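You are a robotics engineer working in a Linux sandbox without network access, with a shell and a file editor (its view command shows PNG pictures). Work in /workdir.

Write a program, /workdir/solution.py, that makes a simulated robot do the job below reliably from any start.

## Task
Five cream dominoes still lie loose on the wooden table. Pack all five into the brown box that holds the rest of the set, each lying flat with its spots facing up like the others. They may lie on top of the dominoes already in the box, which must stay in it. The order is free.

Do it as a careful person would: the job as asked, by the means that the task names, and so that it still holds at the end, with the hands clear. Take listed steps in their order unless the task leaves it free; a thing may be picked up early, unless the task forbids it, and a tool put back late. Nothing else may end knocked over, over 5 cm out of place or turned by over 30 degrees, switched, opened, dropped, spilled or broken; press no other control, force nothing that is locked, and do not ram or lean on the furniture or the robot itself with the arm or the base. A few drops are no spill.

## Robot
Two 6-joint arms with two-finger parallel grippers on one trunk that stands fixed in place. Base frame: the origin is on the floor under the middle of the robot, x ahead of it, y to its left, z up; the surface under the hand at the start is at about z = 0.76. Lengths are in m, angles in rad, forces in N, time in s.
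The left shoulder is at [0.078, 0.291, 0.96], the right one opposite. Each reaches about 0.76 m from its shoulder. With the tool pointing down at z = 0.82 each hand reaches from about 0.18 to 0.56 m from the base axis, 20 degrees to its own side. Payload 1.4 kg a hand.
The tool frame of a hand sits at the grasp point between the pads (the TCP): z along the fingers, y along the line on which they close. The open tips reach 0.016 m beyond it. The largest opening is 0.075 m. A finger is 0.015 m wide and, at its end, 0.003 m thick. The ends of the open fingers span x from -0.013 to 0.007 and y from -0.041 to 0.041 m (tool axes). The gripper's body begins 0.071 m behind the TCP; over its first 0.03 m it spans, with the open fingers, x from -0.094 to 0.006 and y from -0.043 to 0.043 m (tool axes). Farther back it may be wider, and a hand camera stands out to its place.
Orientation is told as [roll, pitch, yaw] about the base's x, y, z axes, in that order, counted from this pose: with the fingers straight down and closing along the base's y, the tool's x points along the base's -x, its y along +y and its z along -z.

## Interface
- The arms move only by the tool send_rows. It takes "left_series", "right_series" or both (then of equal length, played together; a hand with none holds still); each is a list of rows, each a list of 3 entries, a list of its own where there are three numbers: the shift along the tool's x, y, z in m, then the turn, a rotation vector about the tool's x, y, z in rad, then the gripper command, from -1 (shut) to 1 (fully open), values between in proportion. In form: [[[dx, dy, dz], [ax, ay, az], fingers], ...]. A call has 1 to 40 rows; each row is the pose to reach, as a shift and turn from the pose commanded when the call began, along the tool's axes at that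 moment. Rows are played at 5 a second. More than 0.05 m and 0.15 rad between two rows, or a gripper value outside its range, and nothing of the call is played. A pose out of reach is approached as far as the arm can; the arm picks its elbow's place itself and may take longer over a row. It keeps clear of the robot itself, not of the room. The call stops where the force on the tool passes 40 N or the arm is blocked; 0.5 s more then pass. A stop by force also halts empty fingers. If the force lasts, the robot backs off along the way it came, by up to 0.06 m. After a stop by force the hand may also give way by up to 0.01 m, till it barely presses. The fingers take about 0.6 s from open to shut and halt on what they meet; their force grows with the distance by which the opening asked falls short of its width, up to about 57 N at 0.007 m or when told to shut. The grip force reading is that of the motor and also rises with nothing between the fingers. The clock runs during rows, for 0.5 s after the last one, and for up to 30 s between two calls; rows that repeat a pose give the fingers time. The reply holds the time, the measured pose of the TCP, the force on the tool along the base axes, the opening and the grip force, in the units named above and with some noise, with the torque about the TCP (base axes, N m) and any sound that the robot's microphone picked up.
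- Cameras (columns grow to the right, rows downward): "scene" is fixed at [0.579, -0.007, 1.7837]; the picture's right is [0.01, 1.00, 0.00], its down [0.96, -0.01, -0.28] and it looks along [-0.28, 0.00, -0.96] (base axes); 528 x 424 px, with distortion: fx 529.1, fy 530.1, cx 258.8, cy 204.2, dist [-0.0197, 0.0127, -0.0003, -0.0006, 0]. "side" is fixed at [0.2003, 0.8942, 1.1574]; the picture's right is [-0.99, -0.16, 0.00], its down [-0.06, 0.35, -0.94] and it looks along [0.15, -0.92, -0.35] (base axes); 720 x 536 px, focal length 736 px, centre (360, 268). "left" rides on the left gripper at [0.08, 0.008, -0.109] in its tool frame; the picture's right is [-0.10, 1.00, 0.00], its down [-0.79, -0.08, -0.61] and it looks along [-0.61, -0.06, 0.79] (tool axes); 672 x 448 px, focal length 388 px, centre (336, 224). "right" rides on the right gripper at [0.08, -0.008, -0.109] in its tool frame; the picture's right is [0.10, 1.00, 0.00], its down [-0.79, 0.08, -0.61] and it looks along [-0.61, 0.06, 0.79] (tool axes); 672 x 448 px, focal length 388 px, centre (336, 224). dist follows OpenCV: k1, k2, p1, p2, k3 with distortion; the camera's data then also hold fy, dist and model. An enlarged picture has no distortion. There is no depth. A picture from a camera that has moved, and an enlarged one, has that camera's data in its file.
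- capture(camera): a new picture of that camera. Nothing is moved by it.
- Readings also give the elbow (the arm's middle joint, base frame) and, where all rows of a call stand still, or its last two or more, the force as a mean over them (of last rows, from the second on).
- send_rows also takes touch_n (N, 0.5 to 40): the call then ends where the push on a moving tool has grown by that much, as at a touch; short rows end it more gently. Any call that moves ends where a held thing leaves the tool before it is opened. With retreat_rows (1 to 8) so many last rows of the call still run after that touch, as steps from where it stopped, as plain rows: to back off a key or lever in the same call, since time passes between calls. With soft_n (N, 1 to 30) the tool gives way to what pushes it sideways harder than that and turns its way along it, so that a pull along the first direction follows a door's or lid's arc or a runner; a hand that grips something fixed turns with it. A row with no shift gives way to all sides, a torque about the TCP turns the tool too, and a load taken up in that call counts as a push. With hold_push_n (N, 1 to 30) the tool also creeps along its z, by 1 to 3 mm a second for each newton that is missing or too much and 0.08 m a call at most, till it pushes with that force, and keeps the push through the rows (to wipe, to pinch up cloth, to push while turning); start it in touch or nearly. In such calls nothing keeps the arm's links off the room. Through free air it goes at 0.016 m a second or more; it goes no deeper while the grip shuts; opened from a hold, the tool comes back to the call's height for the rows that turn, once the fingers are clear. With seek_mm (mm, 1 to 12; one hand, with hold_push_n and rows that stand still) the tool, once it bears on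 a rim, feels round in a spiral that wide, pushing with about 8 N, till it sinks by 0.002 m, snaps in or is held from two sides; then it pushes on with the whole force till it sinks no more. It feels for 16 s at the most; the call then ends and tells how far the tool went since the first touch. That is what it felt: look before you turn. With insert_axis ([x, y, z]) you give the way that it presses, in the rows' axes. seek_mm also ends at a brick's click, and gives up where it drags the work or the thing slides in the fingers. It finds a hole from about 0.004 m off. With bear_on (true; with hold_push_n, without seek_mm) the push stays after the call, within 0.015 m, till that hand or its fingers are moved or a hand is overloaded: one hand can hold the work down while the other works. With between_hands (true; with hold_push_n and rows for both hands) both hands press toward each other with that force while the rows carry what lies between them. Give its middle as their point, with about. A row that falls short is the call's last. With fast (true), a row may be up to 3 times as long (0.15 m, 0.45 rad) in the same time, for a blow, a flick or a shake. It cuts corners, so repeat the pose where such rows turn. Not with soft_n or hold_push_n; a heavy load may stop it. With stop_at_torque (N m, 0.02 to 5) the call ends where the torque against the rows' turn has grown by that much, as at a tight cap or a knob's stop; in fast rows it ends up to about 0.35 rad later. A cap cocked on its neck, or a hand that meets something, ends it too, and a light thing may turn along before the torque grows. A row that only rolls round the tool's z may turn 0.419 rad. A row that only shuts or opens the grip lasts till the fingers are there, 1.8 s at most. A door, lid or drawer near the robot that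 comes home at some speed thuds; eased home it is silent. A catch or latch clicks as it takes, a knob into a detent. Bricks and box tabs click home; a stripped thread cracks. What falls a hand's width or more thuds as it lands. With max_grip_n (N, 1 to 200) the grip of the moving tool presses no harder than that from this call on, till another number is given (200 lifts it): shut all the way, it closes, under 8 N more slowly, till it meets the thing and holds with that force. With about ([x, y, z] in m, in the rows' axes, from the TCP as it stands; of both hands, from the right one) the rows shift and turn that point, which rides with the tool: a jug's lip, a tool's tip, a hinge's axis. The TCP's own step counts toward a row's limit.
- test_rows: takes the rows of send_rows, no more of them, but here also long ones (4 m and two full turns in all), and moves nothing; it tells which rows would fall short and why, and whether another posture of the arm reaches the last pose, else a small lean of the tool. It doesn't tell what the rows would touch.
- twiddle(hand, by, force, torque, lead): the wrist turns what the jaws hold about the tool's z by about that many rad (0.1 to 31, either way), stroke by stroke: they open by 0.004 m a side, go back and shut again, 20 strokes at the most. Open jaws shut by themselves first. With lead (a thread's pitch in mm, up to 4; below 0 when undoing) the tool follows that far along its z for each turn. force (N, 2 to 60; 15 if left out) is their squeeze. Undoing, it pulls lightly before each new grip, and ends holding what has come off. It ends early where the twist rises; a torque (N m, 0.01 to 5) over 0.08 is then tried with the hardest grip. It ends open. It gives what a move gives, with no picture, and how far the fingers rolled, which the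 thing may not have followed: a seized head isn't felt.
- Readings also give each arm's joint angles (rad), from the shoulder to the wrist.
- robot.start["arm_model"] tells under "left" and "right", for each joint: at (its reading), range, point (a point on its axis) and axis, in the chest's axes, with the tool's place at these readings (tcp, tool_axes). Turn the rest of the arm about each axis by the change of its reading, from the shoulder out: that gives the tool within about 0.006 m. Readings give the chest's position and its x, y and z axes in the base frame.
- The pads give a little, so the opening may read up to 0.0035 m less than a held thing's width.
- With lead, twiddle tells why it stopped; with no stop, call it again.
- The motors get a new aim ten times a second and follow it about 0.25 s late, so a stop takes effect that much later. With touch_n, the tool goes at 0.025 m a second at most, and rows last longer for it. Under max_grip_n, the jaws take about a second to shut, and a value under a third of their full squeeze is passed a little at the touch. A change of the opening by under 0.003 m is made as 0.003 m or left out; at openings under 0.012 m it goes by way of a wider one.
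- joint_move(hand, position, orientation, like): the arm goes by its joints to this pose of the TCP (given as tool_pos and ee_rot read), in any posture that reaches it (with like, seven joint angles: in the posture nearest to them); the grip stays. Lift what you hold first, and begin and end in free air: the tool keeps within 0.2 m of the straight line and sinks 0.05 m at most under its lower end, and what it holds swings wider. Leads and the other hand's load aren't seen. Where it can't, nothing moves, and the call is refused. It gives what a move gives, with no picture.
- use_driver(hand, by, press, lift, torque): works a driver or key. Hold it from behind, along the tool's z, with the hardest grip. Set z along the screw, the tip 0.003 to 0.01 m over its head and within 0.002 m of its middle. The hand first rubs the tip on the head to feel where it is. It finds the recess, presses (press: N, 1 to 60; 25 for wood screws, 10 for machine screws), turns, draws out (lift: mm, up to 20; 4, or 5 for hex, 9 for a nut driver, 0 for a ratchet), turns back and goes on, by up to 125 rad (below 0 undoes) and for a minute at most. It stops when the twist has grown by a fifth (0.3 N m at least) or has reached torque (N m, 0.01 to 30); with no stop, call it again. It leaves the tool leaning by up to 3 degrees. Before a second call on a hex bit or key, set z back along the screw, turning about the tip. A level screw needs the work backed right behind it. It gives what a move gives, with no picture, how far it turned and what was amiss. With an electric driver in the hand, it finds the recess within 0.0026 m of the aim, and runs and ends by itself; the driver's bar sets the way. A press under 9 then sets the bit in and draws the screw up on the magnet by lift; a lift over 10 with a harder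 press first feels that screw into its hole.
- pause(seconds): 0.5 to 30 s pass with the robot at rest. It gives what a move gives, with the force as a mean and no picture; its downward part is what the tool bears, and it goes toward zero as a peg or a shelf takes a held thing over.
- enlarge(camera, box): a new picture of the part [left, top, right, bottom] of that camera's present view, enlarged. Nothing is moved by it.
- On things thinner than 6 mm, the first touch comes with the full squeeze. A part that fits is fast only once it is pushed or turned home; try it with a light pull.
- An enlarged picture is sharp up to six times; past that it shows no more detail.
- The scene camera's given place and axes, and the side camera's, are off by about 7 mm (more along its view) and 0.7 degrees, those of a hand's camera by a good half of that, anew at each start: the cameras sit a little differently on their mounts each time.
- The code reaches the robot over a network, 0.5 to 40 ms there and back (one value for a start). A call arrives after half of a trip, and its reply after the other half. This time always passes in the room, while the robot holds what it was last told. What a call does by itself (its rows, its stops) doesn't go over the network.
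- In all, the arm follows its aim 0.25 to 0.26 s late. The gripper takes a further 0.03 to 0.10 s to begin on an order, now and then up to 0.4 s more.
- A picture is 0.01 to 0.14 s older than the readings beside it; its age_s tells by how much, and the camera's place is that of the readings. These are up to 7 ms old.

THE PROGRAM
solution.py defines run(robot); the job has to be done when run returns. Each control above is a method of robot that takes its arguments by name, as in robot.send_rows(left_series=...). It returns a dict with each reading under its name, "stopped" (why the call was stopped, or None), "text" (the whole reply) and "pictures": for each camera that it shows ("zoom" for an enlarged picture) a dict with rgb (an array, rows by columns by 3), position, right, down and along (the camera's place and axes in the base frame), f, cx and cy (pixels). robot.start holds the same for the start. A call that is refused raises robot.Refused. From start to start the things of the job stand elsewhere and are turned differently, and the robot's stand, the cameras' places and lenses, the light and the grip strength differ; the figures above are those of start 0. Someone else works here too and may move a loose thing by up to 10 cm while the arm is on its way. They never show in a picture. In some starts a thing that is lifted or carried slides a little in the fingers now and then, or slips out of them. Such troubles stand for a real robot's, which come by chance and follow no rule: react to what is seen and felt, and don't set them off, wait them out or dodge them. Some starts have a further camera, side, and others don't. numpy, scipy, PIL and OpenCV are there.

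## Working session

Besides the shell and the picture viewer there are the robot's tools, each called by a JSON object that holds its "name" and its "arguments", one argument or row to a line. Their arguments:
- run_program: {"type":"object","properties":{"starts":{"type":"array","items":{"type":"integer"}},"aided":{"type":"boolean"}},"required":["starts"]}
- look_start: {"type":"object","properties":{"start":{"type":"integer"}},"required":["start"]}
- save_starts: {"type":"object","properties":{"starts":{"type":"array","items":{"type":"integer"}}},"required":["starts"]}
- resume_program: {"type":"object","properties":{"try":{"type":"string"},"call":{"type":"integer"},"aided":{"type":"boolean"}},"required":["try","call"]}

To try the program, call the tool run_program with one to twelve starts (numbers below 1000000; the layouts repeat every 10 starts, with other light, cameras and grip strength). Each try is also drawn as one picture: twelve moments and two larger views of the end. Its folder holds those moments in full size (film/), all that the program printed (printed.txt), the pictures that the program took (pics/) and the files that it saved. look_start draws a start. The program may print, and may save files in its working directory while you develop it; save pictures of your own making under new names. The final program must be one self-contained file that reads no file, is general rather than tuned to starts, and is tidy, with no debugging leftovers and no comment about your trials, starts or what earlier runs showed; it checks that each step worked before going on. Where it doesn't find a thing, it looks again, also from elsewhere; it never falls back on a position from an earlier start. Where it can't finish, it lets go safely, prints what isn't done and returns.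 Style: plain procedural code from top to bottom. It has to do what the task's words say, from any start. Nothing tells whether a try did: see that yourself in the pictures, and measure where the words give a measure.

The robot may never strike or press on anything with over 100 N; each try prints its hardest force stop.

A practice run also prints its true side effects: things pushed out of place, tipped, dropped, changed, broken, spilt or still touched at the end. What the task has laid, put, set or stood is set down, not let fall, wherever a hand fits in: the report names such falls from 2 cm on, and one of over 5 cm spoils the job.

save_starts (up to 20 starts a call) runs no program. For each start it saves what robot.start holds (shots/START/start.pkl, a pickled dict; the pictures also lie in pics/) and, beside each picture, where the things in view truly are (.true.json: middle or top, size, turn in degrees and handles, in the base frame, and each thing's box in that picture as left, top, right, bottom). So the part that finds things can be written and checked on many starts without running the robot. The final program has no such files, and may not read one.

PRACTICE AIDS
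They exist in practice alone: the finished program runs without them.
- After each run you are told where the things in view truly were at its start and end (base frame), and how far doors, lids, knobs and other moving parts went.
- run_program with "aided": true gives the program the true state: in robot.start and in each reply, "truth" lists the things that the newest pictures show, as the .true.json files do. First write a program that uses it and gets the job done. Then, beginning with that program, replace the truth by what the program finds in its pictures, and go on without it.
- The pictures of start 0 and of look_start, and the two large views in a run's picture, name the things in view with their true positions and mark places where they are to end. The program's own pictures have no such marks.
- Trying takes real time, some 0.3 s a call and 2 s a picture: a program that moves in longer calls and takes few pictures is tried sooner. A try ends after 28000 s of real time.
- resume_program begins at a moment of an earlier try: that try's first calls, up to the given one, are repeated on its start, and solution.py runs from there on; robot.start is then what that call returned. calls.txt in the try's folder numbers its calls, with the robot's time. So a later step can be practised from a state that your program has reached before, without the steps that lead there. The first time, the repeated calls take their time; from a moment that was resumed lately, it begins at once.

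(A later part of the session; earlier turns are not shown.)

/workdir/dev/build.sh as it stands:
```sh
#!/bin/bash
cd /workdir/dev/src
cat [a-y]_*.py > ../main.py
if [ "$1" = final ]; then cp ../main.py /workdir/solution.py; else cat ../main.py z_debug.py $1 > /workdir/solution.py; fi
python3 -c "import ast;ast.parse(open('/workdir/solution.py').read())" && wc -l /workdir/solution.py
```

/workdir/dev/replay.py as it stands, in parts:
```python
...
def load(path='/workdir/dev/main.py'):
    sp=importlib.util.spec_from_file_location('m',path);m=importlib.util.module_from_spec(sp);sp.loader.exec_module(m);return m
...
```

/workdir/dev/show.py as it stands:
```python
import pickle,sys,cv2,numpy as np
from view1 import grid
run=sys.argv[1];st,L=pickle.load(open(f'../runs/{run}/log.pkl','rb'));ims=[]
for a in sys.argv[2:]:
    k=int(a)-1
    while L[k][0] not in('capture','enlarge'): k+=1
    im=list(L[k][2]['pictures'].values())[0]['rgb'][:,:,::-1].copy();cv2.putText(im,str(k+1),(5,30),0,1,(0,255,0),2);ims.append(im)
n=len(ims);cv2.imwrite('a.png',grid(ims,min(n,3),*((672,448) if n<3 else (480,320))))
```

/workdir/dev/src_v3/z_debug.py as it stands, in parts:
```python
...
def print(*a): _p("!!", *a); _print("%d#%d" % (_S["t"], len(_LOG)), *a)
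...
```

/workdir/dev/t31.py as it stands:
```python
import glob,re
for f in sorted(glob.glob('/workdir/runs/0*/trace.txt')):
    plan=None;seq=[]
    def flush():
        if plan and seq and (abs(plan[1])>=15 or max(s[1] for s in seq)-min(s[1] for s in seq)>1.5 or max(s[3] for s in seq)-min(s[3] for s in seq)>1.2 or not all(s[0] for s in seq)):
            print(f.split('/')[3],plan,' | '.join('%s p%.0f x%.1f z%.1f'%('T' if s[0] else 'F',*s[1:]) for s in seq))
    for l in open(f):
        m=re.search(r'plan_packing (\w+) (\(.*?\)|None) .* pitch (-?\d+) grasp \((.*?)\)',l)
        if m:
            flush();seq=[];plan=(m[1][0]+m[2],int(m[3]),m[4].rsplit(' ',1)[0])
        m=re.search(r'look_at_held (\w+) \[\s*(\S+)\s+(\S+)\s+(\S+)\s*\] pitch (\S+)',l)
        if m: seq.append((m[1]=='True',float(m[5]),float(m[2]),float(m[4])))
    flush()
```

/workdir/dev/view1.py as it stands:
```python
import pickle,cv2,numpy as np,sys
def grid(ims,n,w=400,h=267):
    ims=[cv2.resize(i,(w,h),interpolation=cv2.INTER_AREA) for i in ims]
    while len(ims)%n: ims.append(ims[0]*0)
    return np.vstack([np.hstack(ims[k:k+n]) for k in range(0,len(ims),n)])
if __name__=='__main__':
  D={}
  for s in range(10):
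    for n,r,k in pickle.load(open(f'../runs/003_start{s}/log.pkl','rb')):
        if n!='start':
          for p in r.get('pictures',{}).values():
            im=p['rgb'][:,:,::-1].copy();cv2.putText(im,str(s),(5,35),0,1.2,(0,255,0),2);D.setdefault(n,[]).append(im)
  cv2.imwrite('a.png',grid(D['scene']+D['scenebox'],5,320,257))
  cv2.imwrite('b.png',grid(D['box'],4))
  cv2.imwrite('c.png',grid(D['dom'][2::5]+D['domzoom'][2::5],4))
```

```bash
cd /workdir/dev && python3 show.py 029_start41 177 179 183 191 192 197 && python3 - <<'E'
import pickle,numpy as np
np.set_printoptions(precision=3,suppress=True,linewidth=200)
st,L=pickle.load(open('../runs/029_start41/log.pkl','rb'))
for k in range(178,193):
    n,a,r=L[k-1]
    if n=='send_rows' or n=='joint_move':
        print(k,n,len(a.get('left_series',[])),r['time'],r['left_tool_pos'],r['left_ee_rot'],r['left_ft_force'],r['left_grip_width'],np.array(r['left_joint angles']), r['text'][:0])
print(L[189][2]['text']);print(L[189][1])
E
```

```text
178 send_rows 17 300.0 [0.4017, 0.0397, 0.8545] [-0.016, -0.637, 0.742] [3.1, -3.7, -1.1] 0.0239 [0.799 0.646 0.    1.497 0.956 2.206 1.522] 
180 send_rows 8 302.7 [0.4096, 0.028, 0.8155] [-0.035, -0.651, 0.759] [-2.4, 1.9, 0.9] 0.0239 [0.81  0.747 0.    1.494 0.853 2.222 1.541] 
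181 send_rows 2 303.6 [0.4096, 0.0313, 0.811] [-0.009, -0.656, 0.745] [-2.8, 4.5, 0.5] 0.0239 [0.806 0.764 0.    1.484 0.869 2.227 1.541] 
182 send_rows 2 304.7 [0.4105, 0.0285, 0.8123] [-0.023, -0.651, 0.754] [4.9, -6.7, -2.2] 0.0239 [0.808 0.763 0.    1.48  0.862 2.222 1.541] 
184 send_rows 4 306.5 [0.4104, 0.0285, 0.8101] [-0.023, -0.653, 0.75] [-2.6, 1.8, 3.9] 0.0239 [0.808 0.766 0.    1.484 0.855 2.224 1.539] 
185 send_rows 2 307.5 [0.4123, 0.0295, 0.8096] [-0.025, -0.66, 0.759] [-2.7, 4.0, 3.7] 0.0239 [0.806 0.77  0.    1.482 0.855 2.231 1.546] 
186 send_rows 2 308.4 [0.413, 0.0297, 0.8091] [-0.028, -0.663, 0.759] [-0.4, -0.7, 3.9] 0.0239 [0.806 0.77  0.    1.485 0.845 2.234 1.543] 
187 send_rows 2 309.4 [0.4129, 0.0292, 0.8086] [-0.03, -0.662, 0.757] [-2.5, 2.3, 4.9] 0.0239 [0.806 0.77  0.    1.485 0.843 2.232 1.539] 
188 send_rows 2 310.3 [0.4128, 0.0282, 0.8088] [-0.032, -0.661, 0.762] [-1.7, 1.4, 4.6] 0.0239 [0.808 0.773 0.    1.482 0.848 2.231 1.546] 
189 send_rows 2 311.2 [0.4137, 0.0286, 0.8081] [-0.033, -0.663, 0.765] [0.5, -0.3, 5.3] 0.0239 [0.806 0.773 0.    1.484 0.843 2.232 1.546] 
190 send_rows 3 312.6 [0.4145, 0.0298, 0.8094] [-0.032, -0.674, 0.765] [-2.1, 1.6, 0.2] 0.0329 [0.808 0.771 0.    1.484 0.845 2.244 1.545] 
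191 send_rows 8 314.8 [0.3943, 0.0411, 0.8587] [-0.037, -0.668, 0.766] [2.7, -3.0, -1.7] 0.0329 [0.822 0.616 0.    1.539 0.953 2.239 1.564] 
192 send_rows 24 320.1 [0.1289, 0.4985, 0.9831] [-0.017, 0.039, 1.197] [1.3, 0.7, 0.2] 0.0747 [-1.239 -0.033  0.     1.854  1.36   1.555 -0.042] 
time: 312.6
left_tool_pos: [0.4145, 0.0298, 0.8094]
left_ee_rot: [-0.032, -0.674, 0.765]
left_ft_force: [-2.1, 1.6, 0.2]
left_mean force: [0.64, -1.37, 0.19]
left_ft_torque: [0.02, -0.04, 0.04]
left_grip_width: 0.0329
left_finger_force: 0.2
left_joint angles: [0.808, 0.771, 0.0, 1.484, 0.845, 2.244, 1.545]
left_elbow: [0.201, 0.153, 1.149]
left hand out of reach, approached as far as the arm can: row 1 (row 1: the arm can't take that pose from this posture; short by 0.0 m and 0.052 rad)
right_tool_pos: [0.1402, -0.5108, 1.0005]
right_ee_rot: [0.002, -0.007, -1.199]
right_ft_force: [1.0, -0.8, 0.1]
right_mean force: [0.74, 0.05, 0.16]
right_ft_torque: [0.02, -0.01, 0.03]
right_grip_width: 0.0751
right_finger_force: 0.1
right_joint angles: [-1.208, -0.014, 0.0, 1.758, 1.393, 1.569, -0.009]
right_elbow: [0.066, -0.315, 1.2239]
left joints allow a turn about the tool's z of: [3.665, -0.349]
chest position: [-0.0001, -0.0001, 0.9601]
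chest axes: [[1.0, 0.0, 0.0], [0.0, 1.0, 0.0], [0.0, 0.0, 1.0]]
{'left_series': [[[0.0, 0.0, 0.0], [0.0, 0.0, 0.0], -0.11999999999999988], [[0.0, 0.0, 0.0], [0.0, 0.0, 0.0], -0.11999999999999988], [[0.0, 0.0, 0.0], [0.0, 0.0, 0.0], -0.11999999999999988]], 'max_grip_n': 35}
```

View /workdir/dev/a.png

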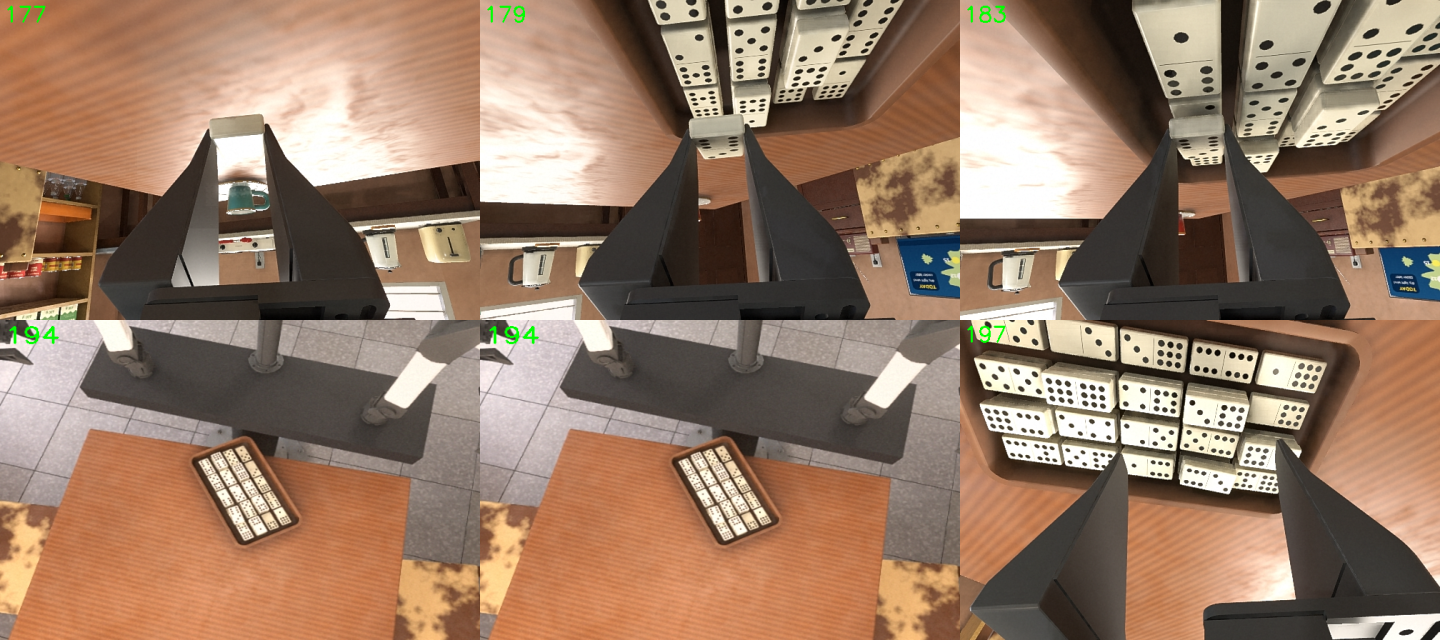

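```bash
cd /workdir/dev && ./build.sh && (timeout 500 python3 t27.py 11 50 > o1.txt & timeout 500 python3 t27.py 12 50 > o2.txt; wait; cat o1.txt o2.txt)
```

```text
1323 /workdir/solution.py
0 50 0 250
box [3.500e-01 3.000e-02 9.784e+01] left [ 0.245 -0.116] yaw -21 gap 5 reach 0.261 off [14.  4.]
box [ 0.41  0.09 80.77] left [0.234 0.296] yaw 63 gap 103 reach 0.174 off [12. -5.]
box [0.36 0.08 5.67] left [ 0.237 -0.325] yaw 134 gap 278 reach 0.179 off [15. -2.]
3 50 0 247
```

{"name": "run_program", "arguments": {
  "starts": [43,50,51,52,53,54,55,56,57,58,59]
}}

```text
start 43: the program ran to its end; ended at 310 s after 217 calls; force stops 0; side effects: none; picture: runs/030_start43/film.png
truly, at the start (base frame, m): double nine domino middle [0.383, -0.364, 0.765], turned 163.0 degrees; domino box top [0.404, -0.019, 0.764], turned -51.0 degrees; nine six domino middle [0.476, -0.345, 0.765], turned -17.0 degrees; six three domino middle [0.656, -0.008, 0.765], turned -8.0 degrees; eight three domino middle [0.374, 0.312, 0.765], turned 92.0 degrees; eight one domino middle [0.289, 0.297, 0.765], turned 8.0 degrees; seven six domino middle [0.296, 0.032, 0.779], turned -51.0 degrees; seven blank domino middle [0.323, 0.054, 0.779], turned -51.0 degrees; double five domino middle [0.349, 0.075, 0.779], turned -51.0 degrees; nine two domino middle [0.297, 0.033, 0.769], turned -51.0 degrees; four two domino middle [0.323, 0.054, 0.769], turned -51.0 degrees; double one domino middle [0.349, 0.076, 0.769], turned -51.0 degrees; eight five domino middle [0.33, -0.009, 0.779], turned -51.0 degrees; four three domino middle [0.356, 0.012, 0.779], turned -51.0 degrees; four blank domino middle [0.383, 0.034, 0.779], turned -51.0 degrees; five one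 domino middle [0.375, 0.097, 0.769], turned -51.0 degrees
truly, at the end (base frame, m): double nine domino middle [0.461, -0.115, 0.789], turned 129.0 degrees; domino box top [0.404, -0.019, 0.764], turned -51.0 degrees; nine six domino middle [0.417, -0.009, 0.789], turned -51.0 degrees; six three domino middle [0.296, 0.03, 0.789], turned -52.0 degrees; eight three domino middle [0.358, 0.012, 0.789], turned 129.0 degrees; eight one domino middle [0.351, 0.075, 0.789], turned -51.0 degrees
308#217 All five dominoes are packed.

start 50: the program ran to its end; ended at 336 s after 198 calls; force stops 0; side effects: none; picture: runs/030_start50/film.png
truly, at the start (base frame, m): double nine domino middle [0.292, -0.307, 0.765], turned -77.0 degrees; domino box top [0.369, 0.031, 0.764], turned -80.0 degrees; nine six domino middle [0.521, -0.163, 0.765], turned -122.0 degrees; six three domino middle [0.536, 0.132, 0.765], turned 149.0 degrees; eight three domino middle [0.413, 0.37, 0.765], turned -47.0 degrees; eight one domino middle [0.351, 0.235, 0.765], turned 89.0 degrees; nine seven domino middle [0.337, -0.084, 0.779], turned -80.0 degrees; nine four domino middle [0.371, -0.078, 0.779], turned -80.0 degrees; double seven domino middle [0.337, -0.084, 0.769], turned -80.0 degrees; seven two domino middle [0.328, -0.031, 0.779], turned -80.0 degrees; eight six domino middle [0.37, -0.079, 0.769], turned -80.0 degrees; six five domino middle [0.362, -0.025, 0.779], turned -80.0 degrees; nine eight domino middle [0.328, -0.03, 0.769], turned -80.0 degrees; eight blank domino middle [0.404, -0.072, 0.769], turned -80.0 degrees; nine five domino middle [0.361, -0.025, 0.769], turned -80.0 degrees; double three domino middle [0.395, -0.019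, 0.779], turned -80.0 degrees
truly, at the end (base frame, m): double nine domino middle [0.371, -0.08, 0.789], turned 100.0 degrees; domino box top [0.369, 0.031, 0.764], turned -80.0 degrees; nine six domino middle [0.396, -0.019, 0.789], turned -80.0 degrees; six three domino middle [0.376, 0.086, 0.789], turned 99.0 degrees; eight three domino middle [0.332, 0.134, 0.789], turned -80.0 degrees; eight one domino middle [0.352, 0.028, 0.789], turned 100.0 degrees
164#93 Setback: the domino has gone
334#198 All five dominoes are packed.

start 51: the program ran to its end; ended at 299 s after 186 calls; force stops 0; side effects: none; picture: runs/030_start51/film.png
truly, at the start (base frame, m): double nine domino middle [0.286, -0.291, 0.765], turned 75.0 degrees; domino box top [0.348, 0.048, 0.764], turned 41.0 degrees; nine six domino middle [0.413, -0.304, 0.765], turned 108.0 degrees; six three domino middle [0.6, -0.02, 0.765], turned 161.0 degrees; eight three domino middle [0.41, 0.404, 0.765], turned -59.0 degrees; eight one domino middle [0.331, 0.393, 0.765], turned 144.0 degrees; nine three domino middle [0.314, 0.086, 0.769], turned 41.0 degrees; eight four domino middle [0.337, 0.061, 0.779], turned 41.0 degrees; double six domino middle [0.355, 0.122, 0.769], turned 41.0 degrees; double three domino middle [0.377, 0.096, 0.779], turned 41.0 degrees; two one domino middle [0.337, 0.061, 0.769], turned 41.0 degrees; five three domino middle [0.377, 0.096, 0.769], turned 41.0 degrees; three blank domino middle [0.274, 0.051, 0.769], turned 41.0 degrees; four blank domino middle [0.296, 0.025, 0.779], turned 41.0 degrees; five two domino middle [0.359, 0.036, 0.779], turned 41.0 degrees; nine one domino middle [0.395, 0.158, 0.769], turned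 41.0 degrees
truly, at the end (base frame, m): double nine domino middle [0.337, 0.062, 0.789], turned 41.0 degrees; domino box top [0.348, 0.048, 0.764], turned 41.0 degrees; nine six domino middle [0.257, -0.009, 0.789], turned -139.0 degrees; six three domino middle [0.381, 0.009, 0.789], turned -138.0 degrees; eight three domino middle [0.297, -0.058, 0.789], turned -139.0 degrees; eight one domino middle [0.44, 0.109, 0.789], turned -139.0 degrees
297#186 All five dominoes are packed.

start 52: the program ran to its end; ended at 326 s after 220 calls; force stops 0; side effects: none; picture: runs/030_start52/film.png
truly, at the start (base frame, m): double nine domino middle [0.321, -0.281, 0.765], turned 63.0 degrees; domino box top [0.404, 0.083, 0.764], turned -88.0 degrees; nine six domino middle [0.582, -0.114, 0.765], turned -51.0 degrees; six three domino middle [0.573, 0.089, 0.765], turned -125.0 degrees; eight three domino middle [0.504, 0.277, 0.765], turned -40.0 degrees; eight one domino middle [0.314, 0.431, 0.765], turned -23.0 degrees; seven six domino middle [0.349, 0.189, 0.779], turned -88.0 degrees; nine seven domino middle [0.357, -0.027, 0.779], turned -88.0 degrees; seven blank domino middle [0.384, 0.19, 0.779], turned -88.0 degrees; nine two domino middle [0.349, 0.189, 0.769], turned -88.0 degrees; double seven domino middle [0.357, -0.026, 0.769], turned -88.0 degrees; seven two domino middle [0.355, 0.027, 0.779], turned -88.0 degrees; four two domino middle [0.383, 0.19, 0.769], turned -88.0 degrees; eight five domino middle [0.351, 0.136, 0.779], turned -88.0 degrees; double five domino middle [0.417, 0.192, 0.779], turned -88.0 degrees; nine four domino middle [0.391, -0.026, 0.779], turned -88.0 degrees
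truly, at the end (base frame, m): double nine domino middle [0.388, -0.025, 0.789], turned 92.0 degrees; domino box top [0.404, 0.083, 0.764], turned -88.0 degrees; nine six domino middle [0.35, 0.137, 0.789], turned -88.0 degrees; six three domino middle [0.385, 0.138, 0.789], turned -88.0 degrees; eight three domino middle [0.418, 0.137, 0.789], turned -88.0 degrees; eight one domino middle [0.426, 0.029, 0.789], turned -88.0 degrees; seven six domino middle [0.349, 0.189, 0.779], turned -88.0 degrees; nine two domino middle [0.349, 0.189, 0.769], turned -88.0 degrees; seven blank domino middle [0.384, 0.19, 0.779], turned -88.0 degrees; four two domino middle [0.383, 0.19, 0.769], turned -88.0 degrees
216#142 Setback: the domino has gone
325#220 All five dominoes are packed.

start 53: the program ran to its end; ended at 335 s after 215 calls; force stops 0; side effects: none; picture: runs/030_start53/film.png
truly, at the start (base frame, m): double nine domino middle [0.383, -0.364, 0.765], turned 163.0 degrees; domino box top [0.404, -0.019, 0.764], turned -51.0 degrees; nine six domino middle [0.476, -0.345, 0.765], turned -17.0 degrees; six three domino middle [0.656, -0.008, 0.765], turned -8.0 degrees; eight three domino middle [0.374, 0.312, 0.765], turned 92.0 degrees; eight one domino middle [0.289, 0.297, 0.765], turned 8.0 degrees; double five domino middle [0.349, 0.075, 0.779], turned -51.0 degrees; seven blank domino middle [0.323, 0.054, 0.779], turned -51.0 degrees; seven six domino middle [0.296, 0.032, 0.779], turned -51.0 degrees; double one domino middle [0.349, 0.076, 0.769], turned -51.0 degrees; four two domino middle [0.323, 0.054, 0.769], turned -51.0 degrees; six one domino middle [0.364, -0.051, 0.779], turned -51.0 degrees; five one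 domino middle [0.375, 0.097, 0.769], turned -51.0 degrees; seven two domino middle [0.398, -0.094, 0.779], turned -51.0 degrees; four blank domino middle [0.383, 0.034, 0.779], turned -51.0 degrees; nine two domino middle [0.297, 0.033, 0.769], turned -51.0 degrees
truly, at the end (base frame, m): double nine domino middle [0.449, -0.051, 0.789], turned 129.0 degrees; domino box top [0.404, -0.019, 0.764], turned -51.0 degrees; nine six domino middle [0.324, 0.055, 0.789], turned 129.0 degrees; six three domino middle [0.465, -0.121, 0.789], turned -52.0 degrees; eight three domino middle [0.33, -0.01, 0.789], turned -51.0 degrees; eight one domino middle [0.383, 0.032, 0.789], turned -51.0 degrees
57#34 Setback: the domino has gone
334#215 All five dominoes are packed.

start 54: the program ran to its end; ended at 292 s after 192 calls; force stops 0; side effects: none; picture: runs/030_start54/film.png
truly, at the start (base frame, m): double nine domino middle [0.417, -0.194, 0.765], turned -116.0 degrees; domino box top [0.415, 0.048, 0.764], turned 57.0 degrees; nine six domino middle [0.563, -0.281, 0.765], turned 25.0 degrees; six three domino middle [0.65, -0.131, 0.765], turned 174.0 degrees; eight three domino middle [0.453, 0.317, 0.765], turned 119.0 degrees; eight one domino middle [0.352, 0.371, 0.765], turned -113.0 degrees; nine one domino middle [0.43, 0.167, 0.769], turned 57.0 degrees; double six domino middle [0.401, 0.121, 0.769], turned 57.0 degrees; double three domino middle [0.43, 0.103, 0.779], turned 57.0 degrees; nine three domino middle [0.372, 0.076, 0.769], turned 57.0 degrees; eight blank domino middle [0.459, 0.148, 0.769], turned 57.0 degrees; five three domino middle [0.43, 0.102, 0.769], turned 57.0 degrees; eight four domino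 middle [0.401, 0.058, 0.779], turned 57.0 degrees; nine four domino middle [0.488, 0.13, 0.779], turned 57.0 degrees; six five domino middle [0.458, 0.084, 0.779], turned 57.0 degrees; two one domino middle [0.401, 0.057, 0.769], turned 57.0 degrees
truly, at the end (base frame, m): double nine domino middle [0.372, 0.012, 0.789], turned -123.0 degrees; domino box top [0.415, 0.048, 0.764], turned 57.0 degrees; nine six domino middle [0.371, -0.051, 0.789], turned 57.0 degrees; six three domino middle [0.429, 0.04, 0.789], turned -123.0 degrees; eight three domino middle [0.488, 0.131, 0.789], turned -123.0 degrees; eight one domino middle [0.429, 0.103, 0.789], turned -123.0 degrees
290#192 All five dominoes are packed.

start 55: the program ran to its end; ended at 370 s after 224 calls; force stops 0; side effects: none; picture: runs/030_start55/film.png
truly, at the start (base frame, m): double nine domino middle [0.28, -0.122, 0.765], turned -124.0 degrees; domino box top [0.41, 0.077, 0.764], turned -89.0 degrees; nine six domino middle [0.555, -0.192, 0.765], turned 91.0 degrees; six three domino middle [0.563, 0.115, 0.765], turned -150.0 degrees; eight three domino middle [0.33, 0.392, 0.765], turned -17.0 degrees; eight one domino middle [0.338, 0.292, 0.765], turned 98.0 degrees; nine seven domino middle [0.36, -0.032, 0.779], turned -89.0 degrees; nine four domino middle [0.395, -0.032, 0.779], turned -89.0 degrees; double seven domino middle [0.36, -0.031, 0.769], turned -89.0 degrees; eight six domino middle [0.394, -0.032, 0.769], turned -89.0 degrees; seven two domino middle [0.359, 0.022, 0.779], turned -89.0 degrees; six five domino middle [0.394, 0.023, 0.779], turned -89.0 degrees; nine eight domino middle [0.36, 0.023, 0.769], turned -89.0 degrees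; eight blank domino middle [0.429, -0.031, 0.769], turned -89.0 degrees; nine five domino middle [0.394, 0.023, 0.769], turned -89.0 degrees; double three domino middle [0.428, 0.024, 0.779], turned -89.0 degrees
truly, at the end (base frame, m): double nine domino middle [0.428, 0.022, 0.789], turned -89.0 degrees; domino box top [0.41, 0.077, 0.764], turned -89.0 degrees; nine six domino middle [0.393, -0.035, 0.789], turned 91.0 degrees; six three domino middle [0.357, 0.133, 0.789], turned -89.0 degrees; eight three domino middle [0.393, 0.183, 0.789], turned -90.0 degrees; eight one domino middle [0.393, 0.075, 0.789], turned 90.0 degrees
60#37 Setback: the domino has gone
370#224 All five dominoes are packed.

start 56: the program ran to its end; ended at 317 s after 194 calls; force stops 0; side effects: none; picture: runs/030_start56/film.png
truly, at the start (base frame, m): double nine domino middle [0.272, -0.285, 0.765], turned -104.0 degrees; domino box top [0.432, -0.024, 0.764], turned 73.0 degrees; nine six domino middle [0.438, -0.285, 0.765], turned 158.0 degrees; six three domino middle [0.598, -0.09, 0.765], turned 7.0 degrees; eight three domino middle [0.49, 0.248, 0.765], turned 10.0 degrees; eight one domino middle [0.269, 0.323, 0.765], turned 11.0 degrees; double five domino middle [0.385, -0.122, 0.779], turned 73.0 degrees; seven blank domino middle [0.416, -0.132, 0.779], turned 73.0 degrees; double one domino middle [0.384, -0.122, 0.769], turned 73.0 degrees; five one domino middle [0.351, -0.112, 0.769], turned 73.0 degrees; four two domino middle [0.417, -0.132, 0.769], turned 73.0 degrees; seven six domino middle [0.45, -0.142, 0.779], turned 73.0 degrees; four blank domino middle [0.4, -0.071, 0.779], turned 73.0 degrees; nine two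 domino middle [0.449, -0.142, 0.769], turned 73.0 degrees; nine one domino middle [0.415, 0.094, 0.769], turned 73.0 degrees; four three domino middle [0.433, -0.081, 0.779], turned 73.0 degrees
truly, at the end (base frame, m): double nine domino middle [0.448, -0.14, 0.789], turned -107.0 degrees; domino box top [0.432, -0.024, 0.764], turned 73.0 degrees; nine six domino middle [0.385, -0.121, 0.789], turned -107.0 degrees; six three domino middle [0.496, 0.015, 0.789], turned 72.0 degrees; eight three domino middle [0.479, 0.074, 0.789], turned -107.0 degrees; eight one domino middle [0.432, 0.031, 0.789], turned -107.0 degrees
105#64 Setback: the domino has gone
317#194 All five dominoes are packed.

start 57: the program ran to its end; ended at 333 s after 216 calls; force stops 0; side effects: none; picture: runs/030_start57/film.png
truly, at the start (base frame, m): double nine domino middle [0.289, -0.164, 0.765], turned -3.0 degrees; domino box top [0.351, 0.069, 0.764], turned -148.0 degrees; nine six domino middle [0.496, -0.177, 0.765], turned 54.0 degrees; six three domino middle [0.593, 0.097, 0.765], turned 131.0 degrees; eight three domino middle [0.367, 0.274, 0.765], turned -2.0 degrees; eight one domino middle [0.384, 0.366, 0.765], turned 155.0 degrees; eight five domino middle [0.37, 0.141, 0.779], turned -148.0 degrees; seven six domino middle [0.415, 0.169, 0.779], turned -148.0 degrees; double four domino middle [0.37, 0.141, 0.769], turned -148.0 degrees; six one domino middle [0.324, 0.113, 0.779], turned -148.0 degrees; nine two domino middle [0.416, 0.169, 0.769], turned -148.0 degrees; four three domino middle [0.388, 0.113, 0.779], turned -148.0 degrees; six blank domino middle [0.324, 0.112, 0.769], turned -148.0 degrees; seven blank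 domino middle [0.433, 0.14, 0.779], turned -148.0 degrees; eight two domino middle [0.388, 0.113, 0.769], turned -148.0 degrees; five two domino middle [0.342, 0.083, 0.779], turned -148.0 degrees
truly, at the end (base frame, m): double nine domino middle [0.314, 0.027, 0.789], turned 32.0 degrees; domino box top [0.351, 0.069, 0.764], turned -148.0 degrees; nine six domino middle [0.249, 0.025, 0.789], turned 32.0 degrees; six three domino middle [0.416, 0.168, 0.789], turned -148.0 degrees; eight three domino middle [0.45, 0.112, 0.789], turned 32.0 degrees; eight one domino middle [0.342, 0.084, 0.789], turned -148.0 degrees
266#168 Setback: no domino shows there
331#216 All five dominoes are packed.

start 58: the program ran to its end; ended at 295 s after 175 calls; force stops 0; side effects: none; picture: runs/030_start58/film.png
truly, at the start (base frame, m): double nine domino middle [0.314, -0.221, 0.765], turned -28.0 degrees; domino box top [0.547, 0.048, 0.764], turned 14.0 degrees; nine six domino middle [0.398, -0.294, 0.765], turned -164.0 degrees; six three domino middle [0.568, -0.142, 0.765], turned 169.0 degrees; eight three domino middle [0.478, 0.363, 0.765], turned 102.0 degrees; eight one domino middle [0.322, 0.254, 0.765], turned 124.0 degrees; five one domino middle [0.43, 0.072, 0.769], turned 14.0 degrees; double five domino middle [0.438, 0.039, 0.779], turned 14.0 degrees; three blank domino middle [0.483, 0.085, 0.769], turned 14.0 degrees; double one domino middle [0.438, 0.039, 0.769], turned 14.0 degrees; four blank domino middle [0.49, 0.051, 0.779], turned 14.0 degrees; seven six domino middle [0.454, -0.027, 0.779], turned 14.0 degrees; five four domino middle [0.491, 0.052, 0.769], turned 14.0 degrees; seven blank domino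 middle [0.446, 0.007, 0.779], turned 14.0 degrees; nine two domino middle [0.454, -0.027, 0.769], turned 14.0 degrees; nine three domino middle [0.535, 0.098, 0.769], turned 14.0 degrees
truly, at the end (base frame, m): double nine domino middle [0.56, -0.001, 0.789], turned 14.0 degrees; domino box top [0.547, 0.048, 0.764], turned 14.0 degrees; nine six domino middle [0.455, -0.026, 0.789], turned -166.0 degrees; six three domino middle [0.499, 0.023, 0.789], turned -167.0 degrees; eight three domino middle [0.544, 0.066, 0.789], turned -166.0 degrees; eight one domino middle [0.438, 0.038, 0.789], turned -166.0 degrees
294#175 All five dominoes are packed.

start 59: the program ran to its end; ended at 270 s after 175 calls; force stops 0; side effects: none; picture: runs/030_start59/film.png
truly, at the start (base frame, m): double nine domino middle [0.336, -0.395, 0.765], turned 156.0 degrees; domino box top [0.386, 0.016, 0.764], turned 11.0 degrees; nine six domino middle [0.328, -0.303, 0.765], turned 6.0 degrees; six three domino middle [0.532, -0.18, 0.765], turned -67.0 degrees; eight three domino middle [0.519, 0.2, 0.765], turned -136.0 degrees; eight one domino middle [0.24, 0.226, 0.765], turned -122.0 degrees; double five domino middle [0.277, 0.011, 0.779], turned 11.0 degrees; five one domino middle [0.27, 0.045, 0.769], turned 11.0 degrees; four blank domino middle [0.33, 0.022, 0.779], turned 11.0 degrees; seven blank domino middle [0.284, -0.022, 0.779], turned 11.0 degrees; double one domino middle [0.277, 0.012, 0.769], turned 11.0 degrees; three blank domino middle [0.323, 0.056, 0.769], turned 11.0 degrees; four three domino middle [0.336, -0.012, 0.779], turned 11.0 degrees; five four domino middle [0.33, 0.022, 0.769], turned 11.0 degrees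; four two domino middle [0.284, -0.022, 0.769], turned 11.0 degrees; seven six domino middle [0.291, -0.055, 0.779], turned 11.0 degrees
truly, at the end (base frame, m): double nine domino middle [0.335, -0.013, 0.789], turned -168.0 degrees; domino box top [0.386, 0.016, 0.764], turned 11.0 degrees; nine six domino middle [0.277, 0.012, 0.789], turned 11.0 degrees; six three domino middle [0.395, -0.033, 0.789], turned 11.0 degrees; eight three domino middle [0.443, 0.01, 0.789], turned -169.0 degrees; eight one domino middle [0.382, 0.033, 0.789], turned -169.0 degrees
268#175 All five dominoes are packed.
```

```bash
cd /workdir/dev && grep -n -B9 -A5 "no domino" ../runs/030_start57/trace.txt | cut -c1-190; cat t26.py | head -40; python3 t31.py | grep 030_ | grep -v "p-\?[0-9]* x[^|]*| T p-\?[0-9]* x[^|]*| T p-\?[0-9]* x[^|]*$" | cut -c1-170
```

```text
66-[222.7 #148] look_in_box True err [11.6  9.2  0.7] [3.6 0.7 5. ] bend 1.57 tipz 890.1 checked 20 ours ['(351 83 794.0 y32 t0.0)']
67-[230.3 #155] survey box (360 68 784.0 y32 t0.0) faces 20 loose [(None, '(593 -433 770.0 y-144 t0.0)'), (None, '(601 97 770.0 y-48 t0.0)')]
68-[230.3 #155] plan_packing right None c6.5 w0.025 open 0.049 pitch 25 grasp (3 -0 9.2 y-0 t155.0) slot (379 140 794.0 y-148 t0.0) tip 0.00 gap 0.008 c1.3 cpu 0.7
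69-[239.2 #157] look_at None unclear (593 -433 770.0 y-144 t0.0) tool-in-dom [ 51.4 -10.9  72.6] err [ 9.5 -4.1 -2.3] [1.6 1.6 0.8] bend 0.96
70-[244.1 #160] look_at None gone (593 -433 770.0 y-144 t0.0) tool-in-dom [ 54.8 -65.5  87.1] err [ 9.5 -4.1 -2.3] [1.6 1.6 0.8] bend 0.66
71-[248.5 #162] look_at None unclear (593 -433 770.0 y-144 t0.0) tool-in-dom [83.8  1.6 89.2] err [ 9.5 -4.1 -2.3] [1.6 1.6 0.8] bend 0.64
72-[256.2 #164] look_at None gone (593 -433 770.0 y-144 t0.0) tool-in-dom [-11.9 -79.6  88.1] err [ 9.5 -4.1 -2.3] [1.6 1.6 0.8] bend 0.66
73-[262.1 #166] look_at None unclear (593 -433 770.0 y-144 t0.0) tool-in-dom [125.5 -48.6  83.4] err [ 9.5 -4.1 -2.3] [1.6 1.6 0.8] bend 1.00
74-[266.1 #168] look_at None gone (593 -433 770.0 y-144 t0.0) tool-in-dom [ 39.9 -72.6  90.2] err [ 9.5 -4.1 -2.3] [1.6 1.6 0.8] bend 0.67
75:[266.1 #168] !! Setback: no domino shows there
76-[271.1 #175] survey box (360 68 784.0 y32 t0.0) faces 20 loose [(None, '(593 -433 770.0 y-144 t0.0)'), (None, '(601 97 770.0 y-48 t0.0)')]
77-[271.1 #175] plan_packing left None c7.0 w0.025 open 0.061 pitch 30 grasp (-4 0 9.1 y180 t150.0) slot (423 169 794.0 y32 t0.0) tip 0.00 gap 0.008 c1.6 cpu 0.5
78-[280.8 #177] look_at (6, 3) there (601 97 770.0 y-48 t0.0) tool-in-dom [-66.1 -11.7  65.3] err [ 5.3  7.5 -6.7] [3.7 1.1 5.2] bend 1.21
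79-[280.8 #177] plan_packing left (6, 3) c4.0 w0.025 open 0.061 pitch 30 grasp (-4 0 9.1 y180 t150.0) slot (423 169 794.0 y32 t0.0) tip 0.00 gap 0.008 c1.6 cpu 0.4
80-[284.1 #179] look_at (6, 3) there (601 97 770.0 y-48 t0.0) tool-in-dom [-5.4  0.  30.7] err [ 6.2  8.5 -7.3] [3.6 1.3 5.1] bend 0.90
import pickle,json,glob,copy,sys,time
from main import *
w3,arms=pickle.load(open('w3.pkl','rb'))
for a in arms: a['errors']=[]
LAY={0:((.369,.031,-80),[(.292,-.307,-77),(.521,-.163,-122),(.536,.132,149),(.413,.37,-47),(.351,.235,89)]),
1:((.348,.048,41),[(.286,-.291,75),(.413,-.304,108),(.6,-.02,161),(.41,.404,-59),(.331,.393,144)]),
2:((.404,.083,-88),[(.321,-.281,63),(.582,-.114,-51),(.573,.089,-125),(.504,.277,-40),(.314,.431,-23)]),
3:((.404,-.019,-51),[(.383,-.364,163),(.476,-.345,-17),(.656,-.008,-8),(.374,.312,92),(.289,.297,8)]),
4:((.415,.048,57),[(.417,-.194,-116),(.563,-.281,25),(.65,-.131,174),(.453,.317,119),(.352,.371,-113)]),
5:((.41,.077,-89),[(.28,-.122,-124),(.555,-.192,91),(.563,.115,-150),(.33,.392,-17),(.338,.292,98)]),
6:((.432,-.024,73),[(.272,-.285,-104),(.438,-.285,158),(.598,-.09,7),(.49,.248,10),(.269,.323,11)]),
7:((.351,.069,-148),[(.289,-.164,-3),(.496,-.177,54),(.593,.097,131),(.367,.274,-2),(.384,.366,155)]),
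8:((.547,.048,14),[(.314,-.221,-28),(.398,-.294,-164),(.568,-.142,169),(.478,.363,102),(.322,.254,124)]),
9:((.386,.016,11),[(.336,-.395,156),(.328,-.303,6),(.532,-.18,-67),(.519,.2,-136),(.24,.226,-122)])}
NAMES=[(9,9),(9,6),(6,3),(8,3),(8,1)]
def world_for(box):
    w=copy.deepcopy(w3);b3=turned_like(w3['box'],level_pose(0,0,0,math.radians(-51)))
    w['box']=level_pose(*box[:2],LAYER,math.radians(box[2]));w['ours']={};w['trouble']=[]
    for c in w['cells'].values(): c['pose']=w['box']@inv(b3)@c['pose']
    return w
def gap(box,d):
    P=apply(inv(box),outline(d))[:,:2]
    return np.linalg.norm(np.maximum(np.abs(P)-BOX_INSIDE-BOX_WALL,0),axis=1).min()
def simulate(w,doms):
    w['loose']=[{'name':n,'pose':level_pose(x,y,.77,math.radians(a))} for n,(x,y,a) in zip(NAMES,doms)];jobs=[]
    while w['loose']:
        j=plan_packing(arms,w,w['loose'])
        if j is None: break
        jobs.append(j);w['loose']=[d for d in w['loose'] if d is not j['domino']]
        w['ours'][j['domino']['name']]={'name':j['domino']['name'],'pose':j['laying']['slot'],'checked':True}
    return jobs
if __name__=='__main__':
  rng=np.random.default_rng(int(sys.argv[1]));bad=0;N=int(sys.argv[2]);costs=[]
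  for it in range(N):
    L=it%10;box,doms=LAY[L];w=world_for(box);doms=list(doms)
    while True:
        i=rng.integers(5);r=rng.uniform(.03,.1);a=rng.uniform(0,6.283);x,y,t=LAY[L][1][i]
        d=(x+r*math.cos(a),y+r*math.sin(a),t+rng.uniform(-12,12));P=level_pose(d[0],d[1],.77,math.radians(d[2]))
        if gap(w['box'],P)>0.003 and corners(P)[:,0].min()>0.21 and all(math.hypot(d[0]-o[0],d[1]-o[1])>0.05 for k,o in enumerate(doms) if k!=i): break
    doms[i]=d
030_start53 ('l(6, 3)', 45, '-12 4 7.9 y163') F p-45 x-4.0 z14.5 | F p-45 x-4.0 z14.5 | F p-45 x-4.0 z14.5 | F p-45 x-4.0 z14.5 | F p-45 x-4.0 z14.5
```

```bash
cd /workdir/dev && python3 show.py 030_start57 151 153 154 155 157 160 162 164 168; grep -h "None, '" ../runs/0[12][0-9]_*/trace.txt ../runs/030*/trace.txt | grep -o "(None, '([-0-9]* [-0-9]*" | awk '{printf "%d %d\n", substr($2,3)/20, $3/20}' | sort | uniq -c | awk '{printf "(%s: %d,%d) ", $1, $2*20, $3*20}'; ls ../runs/*/trace.txt | wc -l; grep -l "None, '" ../runs/*/trace.txt | tr '\n' ' '
```

```text
(3: 200,-80) (2: 200,100) (9: 220,-80) (5: 220,260) (7: 260,-60) (2: 260,0) (2: 280,480) (4: 280,500) (1: 420,-400) (1: 520,20) (6: 560,-440) (10: 580,-20) (7: 580,-420) (6: 580,-80) (5: 600,-20) (6: 600,80) (10: 640,0) (7: 700,-500) (7: 180,360) 82
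../runs/014_start14/trace.txt ../runs/015_start21/trace.txt ../runs/015_start23/trace.txt ../runs/015_start29/trace.txt ../runs/018_start21/trace.txt ../runs/018_start29/trace.txt ../runs/019_start30/trace.txt ../runs/019_start31/trace.txt ../runs/019_start32/trace.txt ../runs/019_start33/trace.txt ../runs/023_start40/trace.txt ../runs/023_start45/trace.txt ../runs/023_start48/trace.txt ../runs/029_start45/trace.txt ../runs/030_start51/trace.txt ../runs/030_start56/trace.txt ../runs/030_start57/trace.txt 
```

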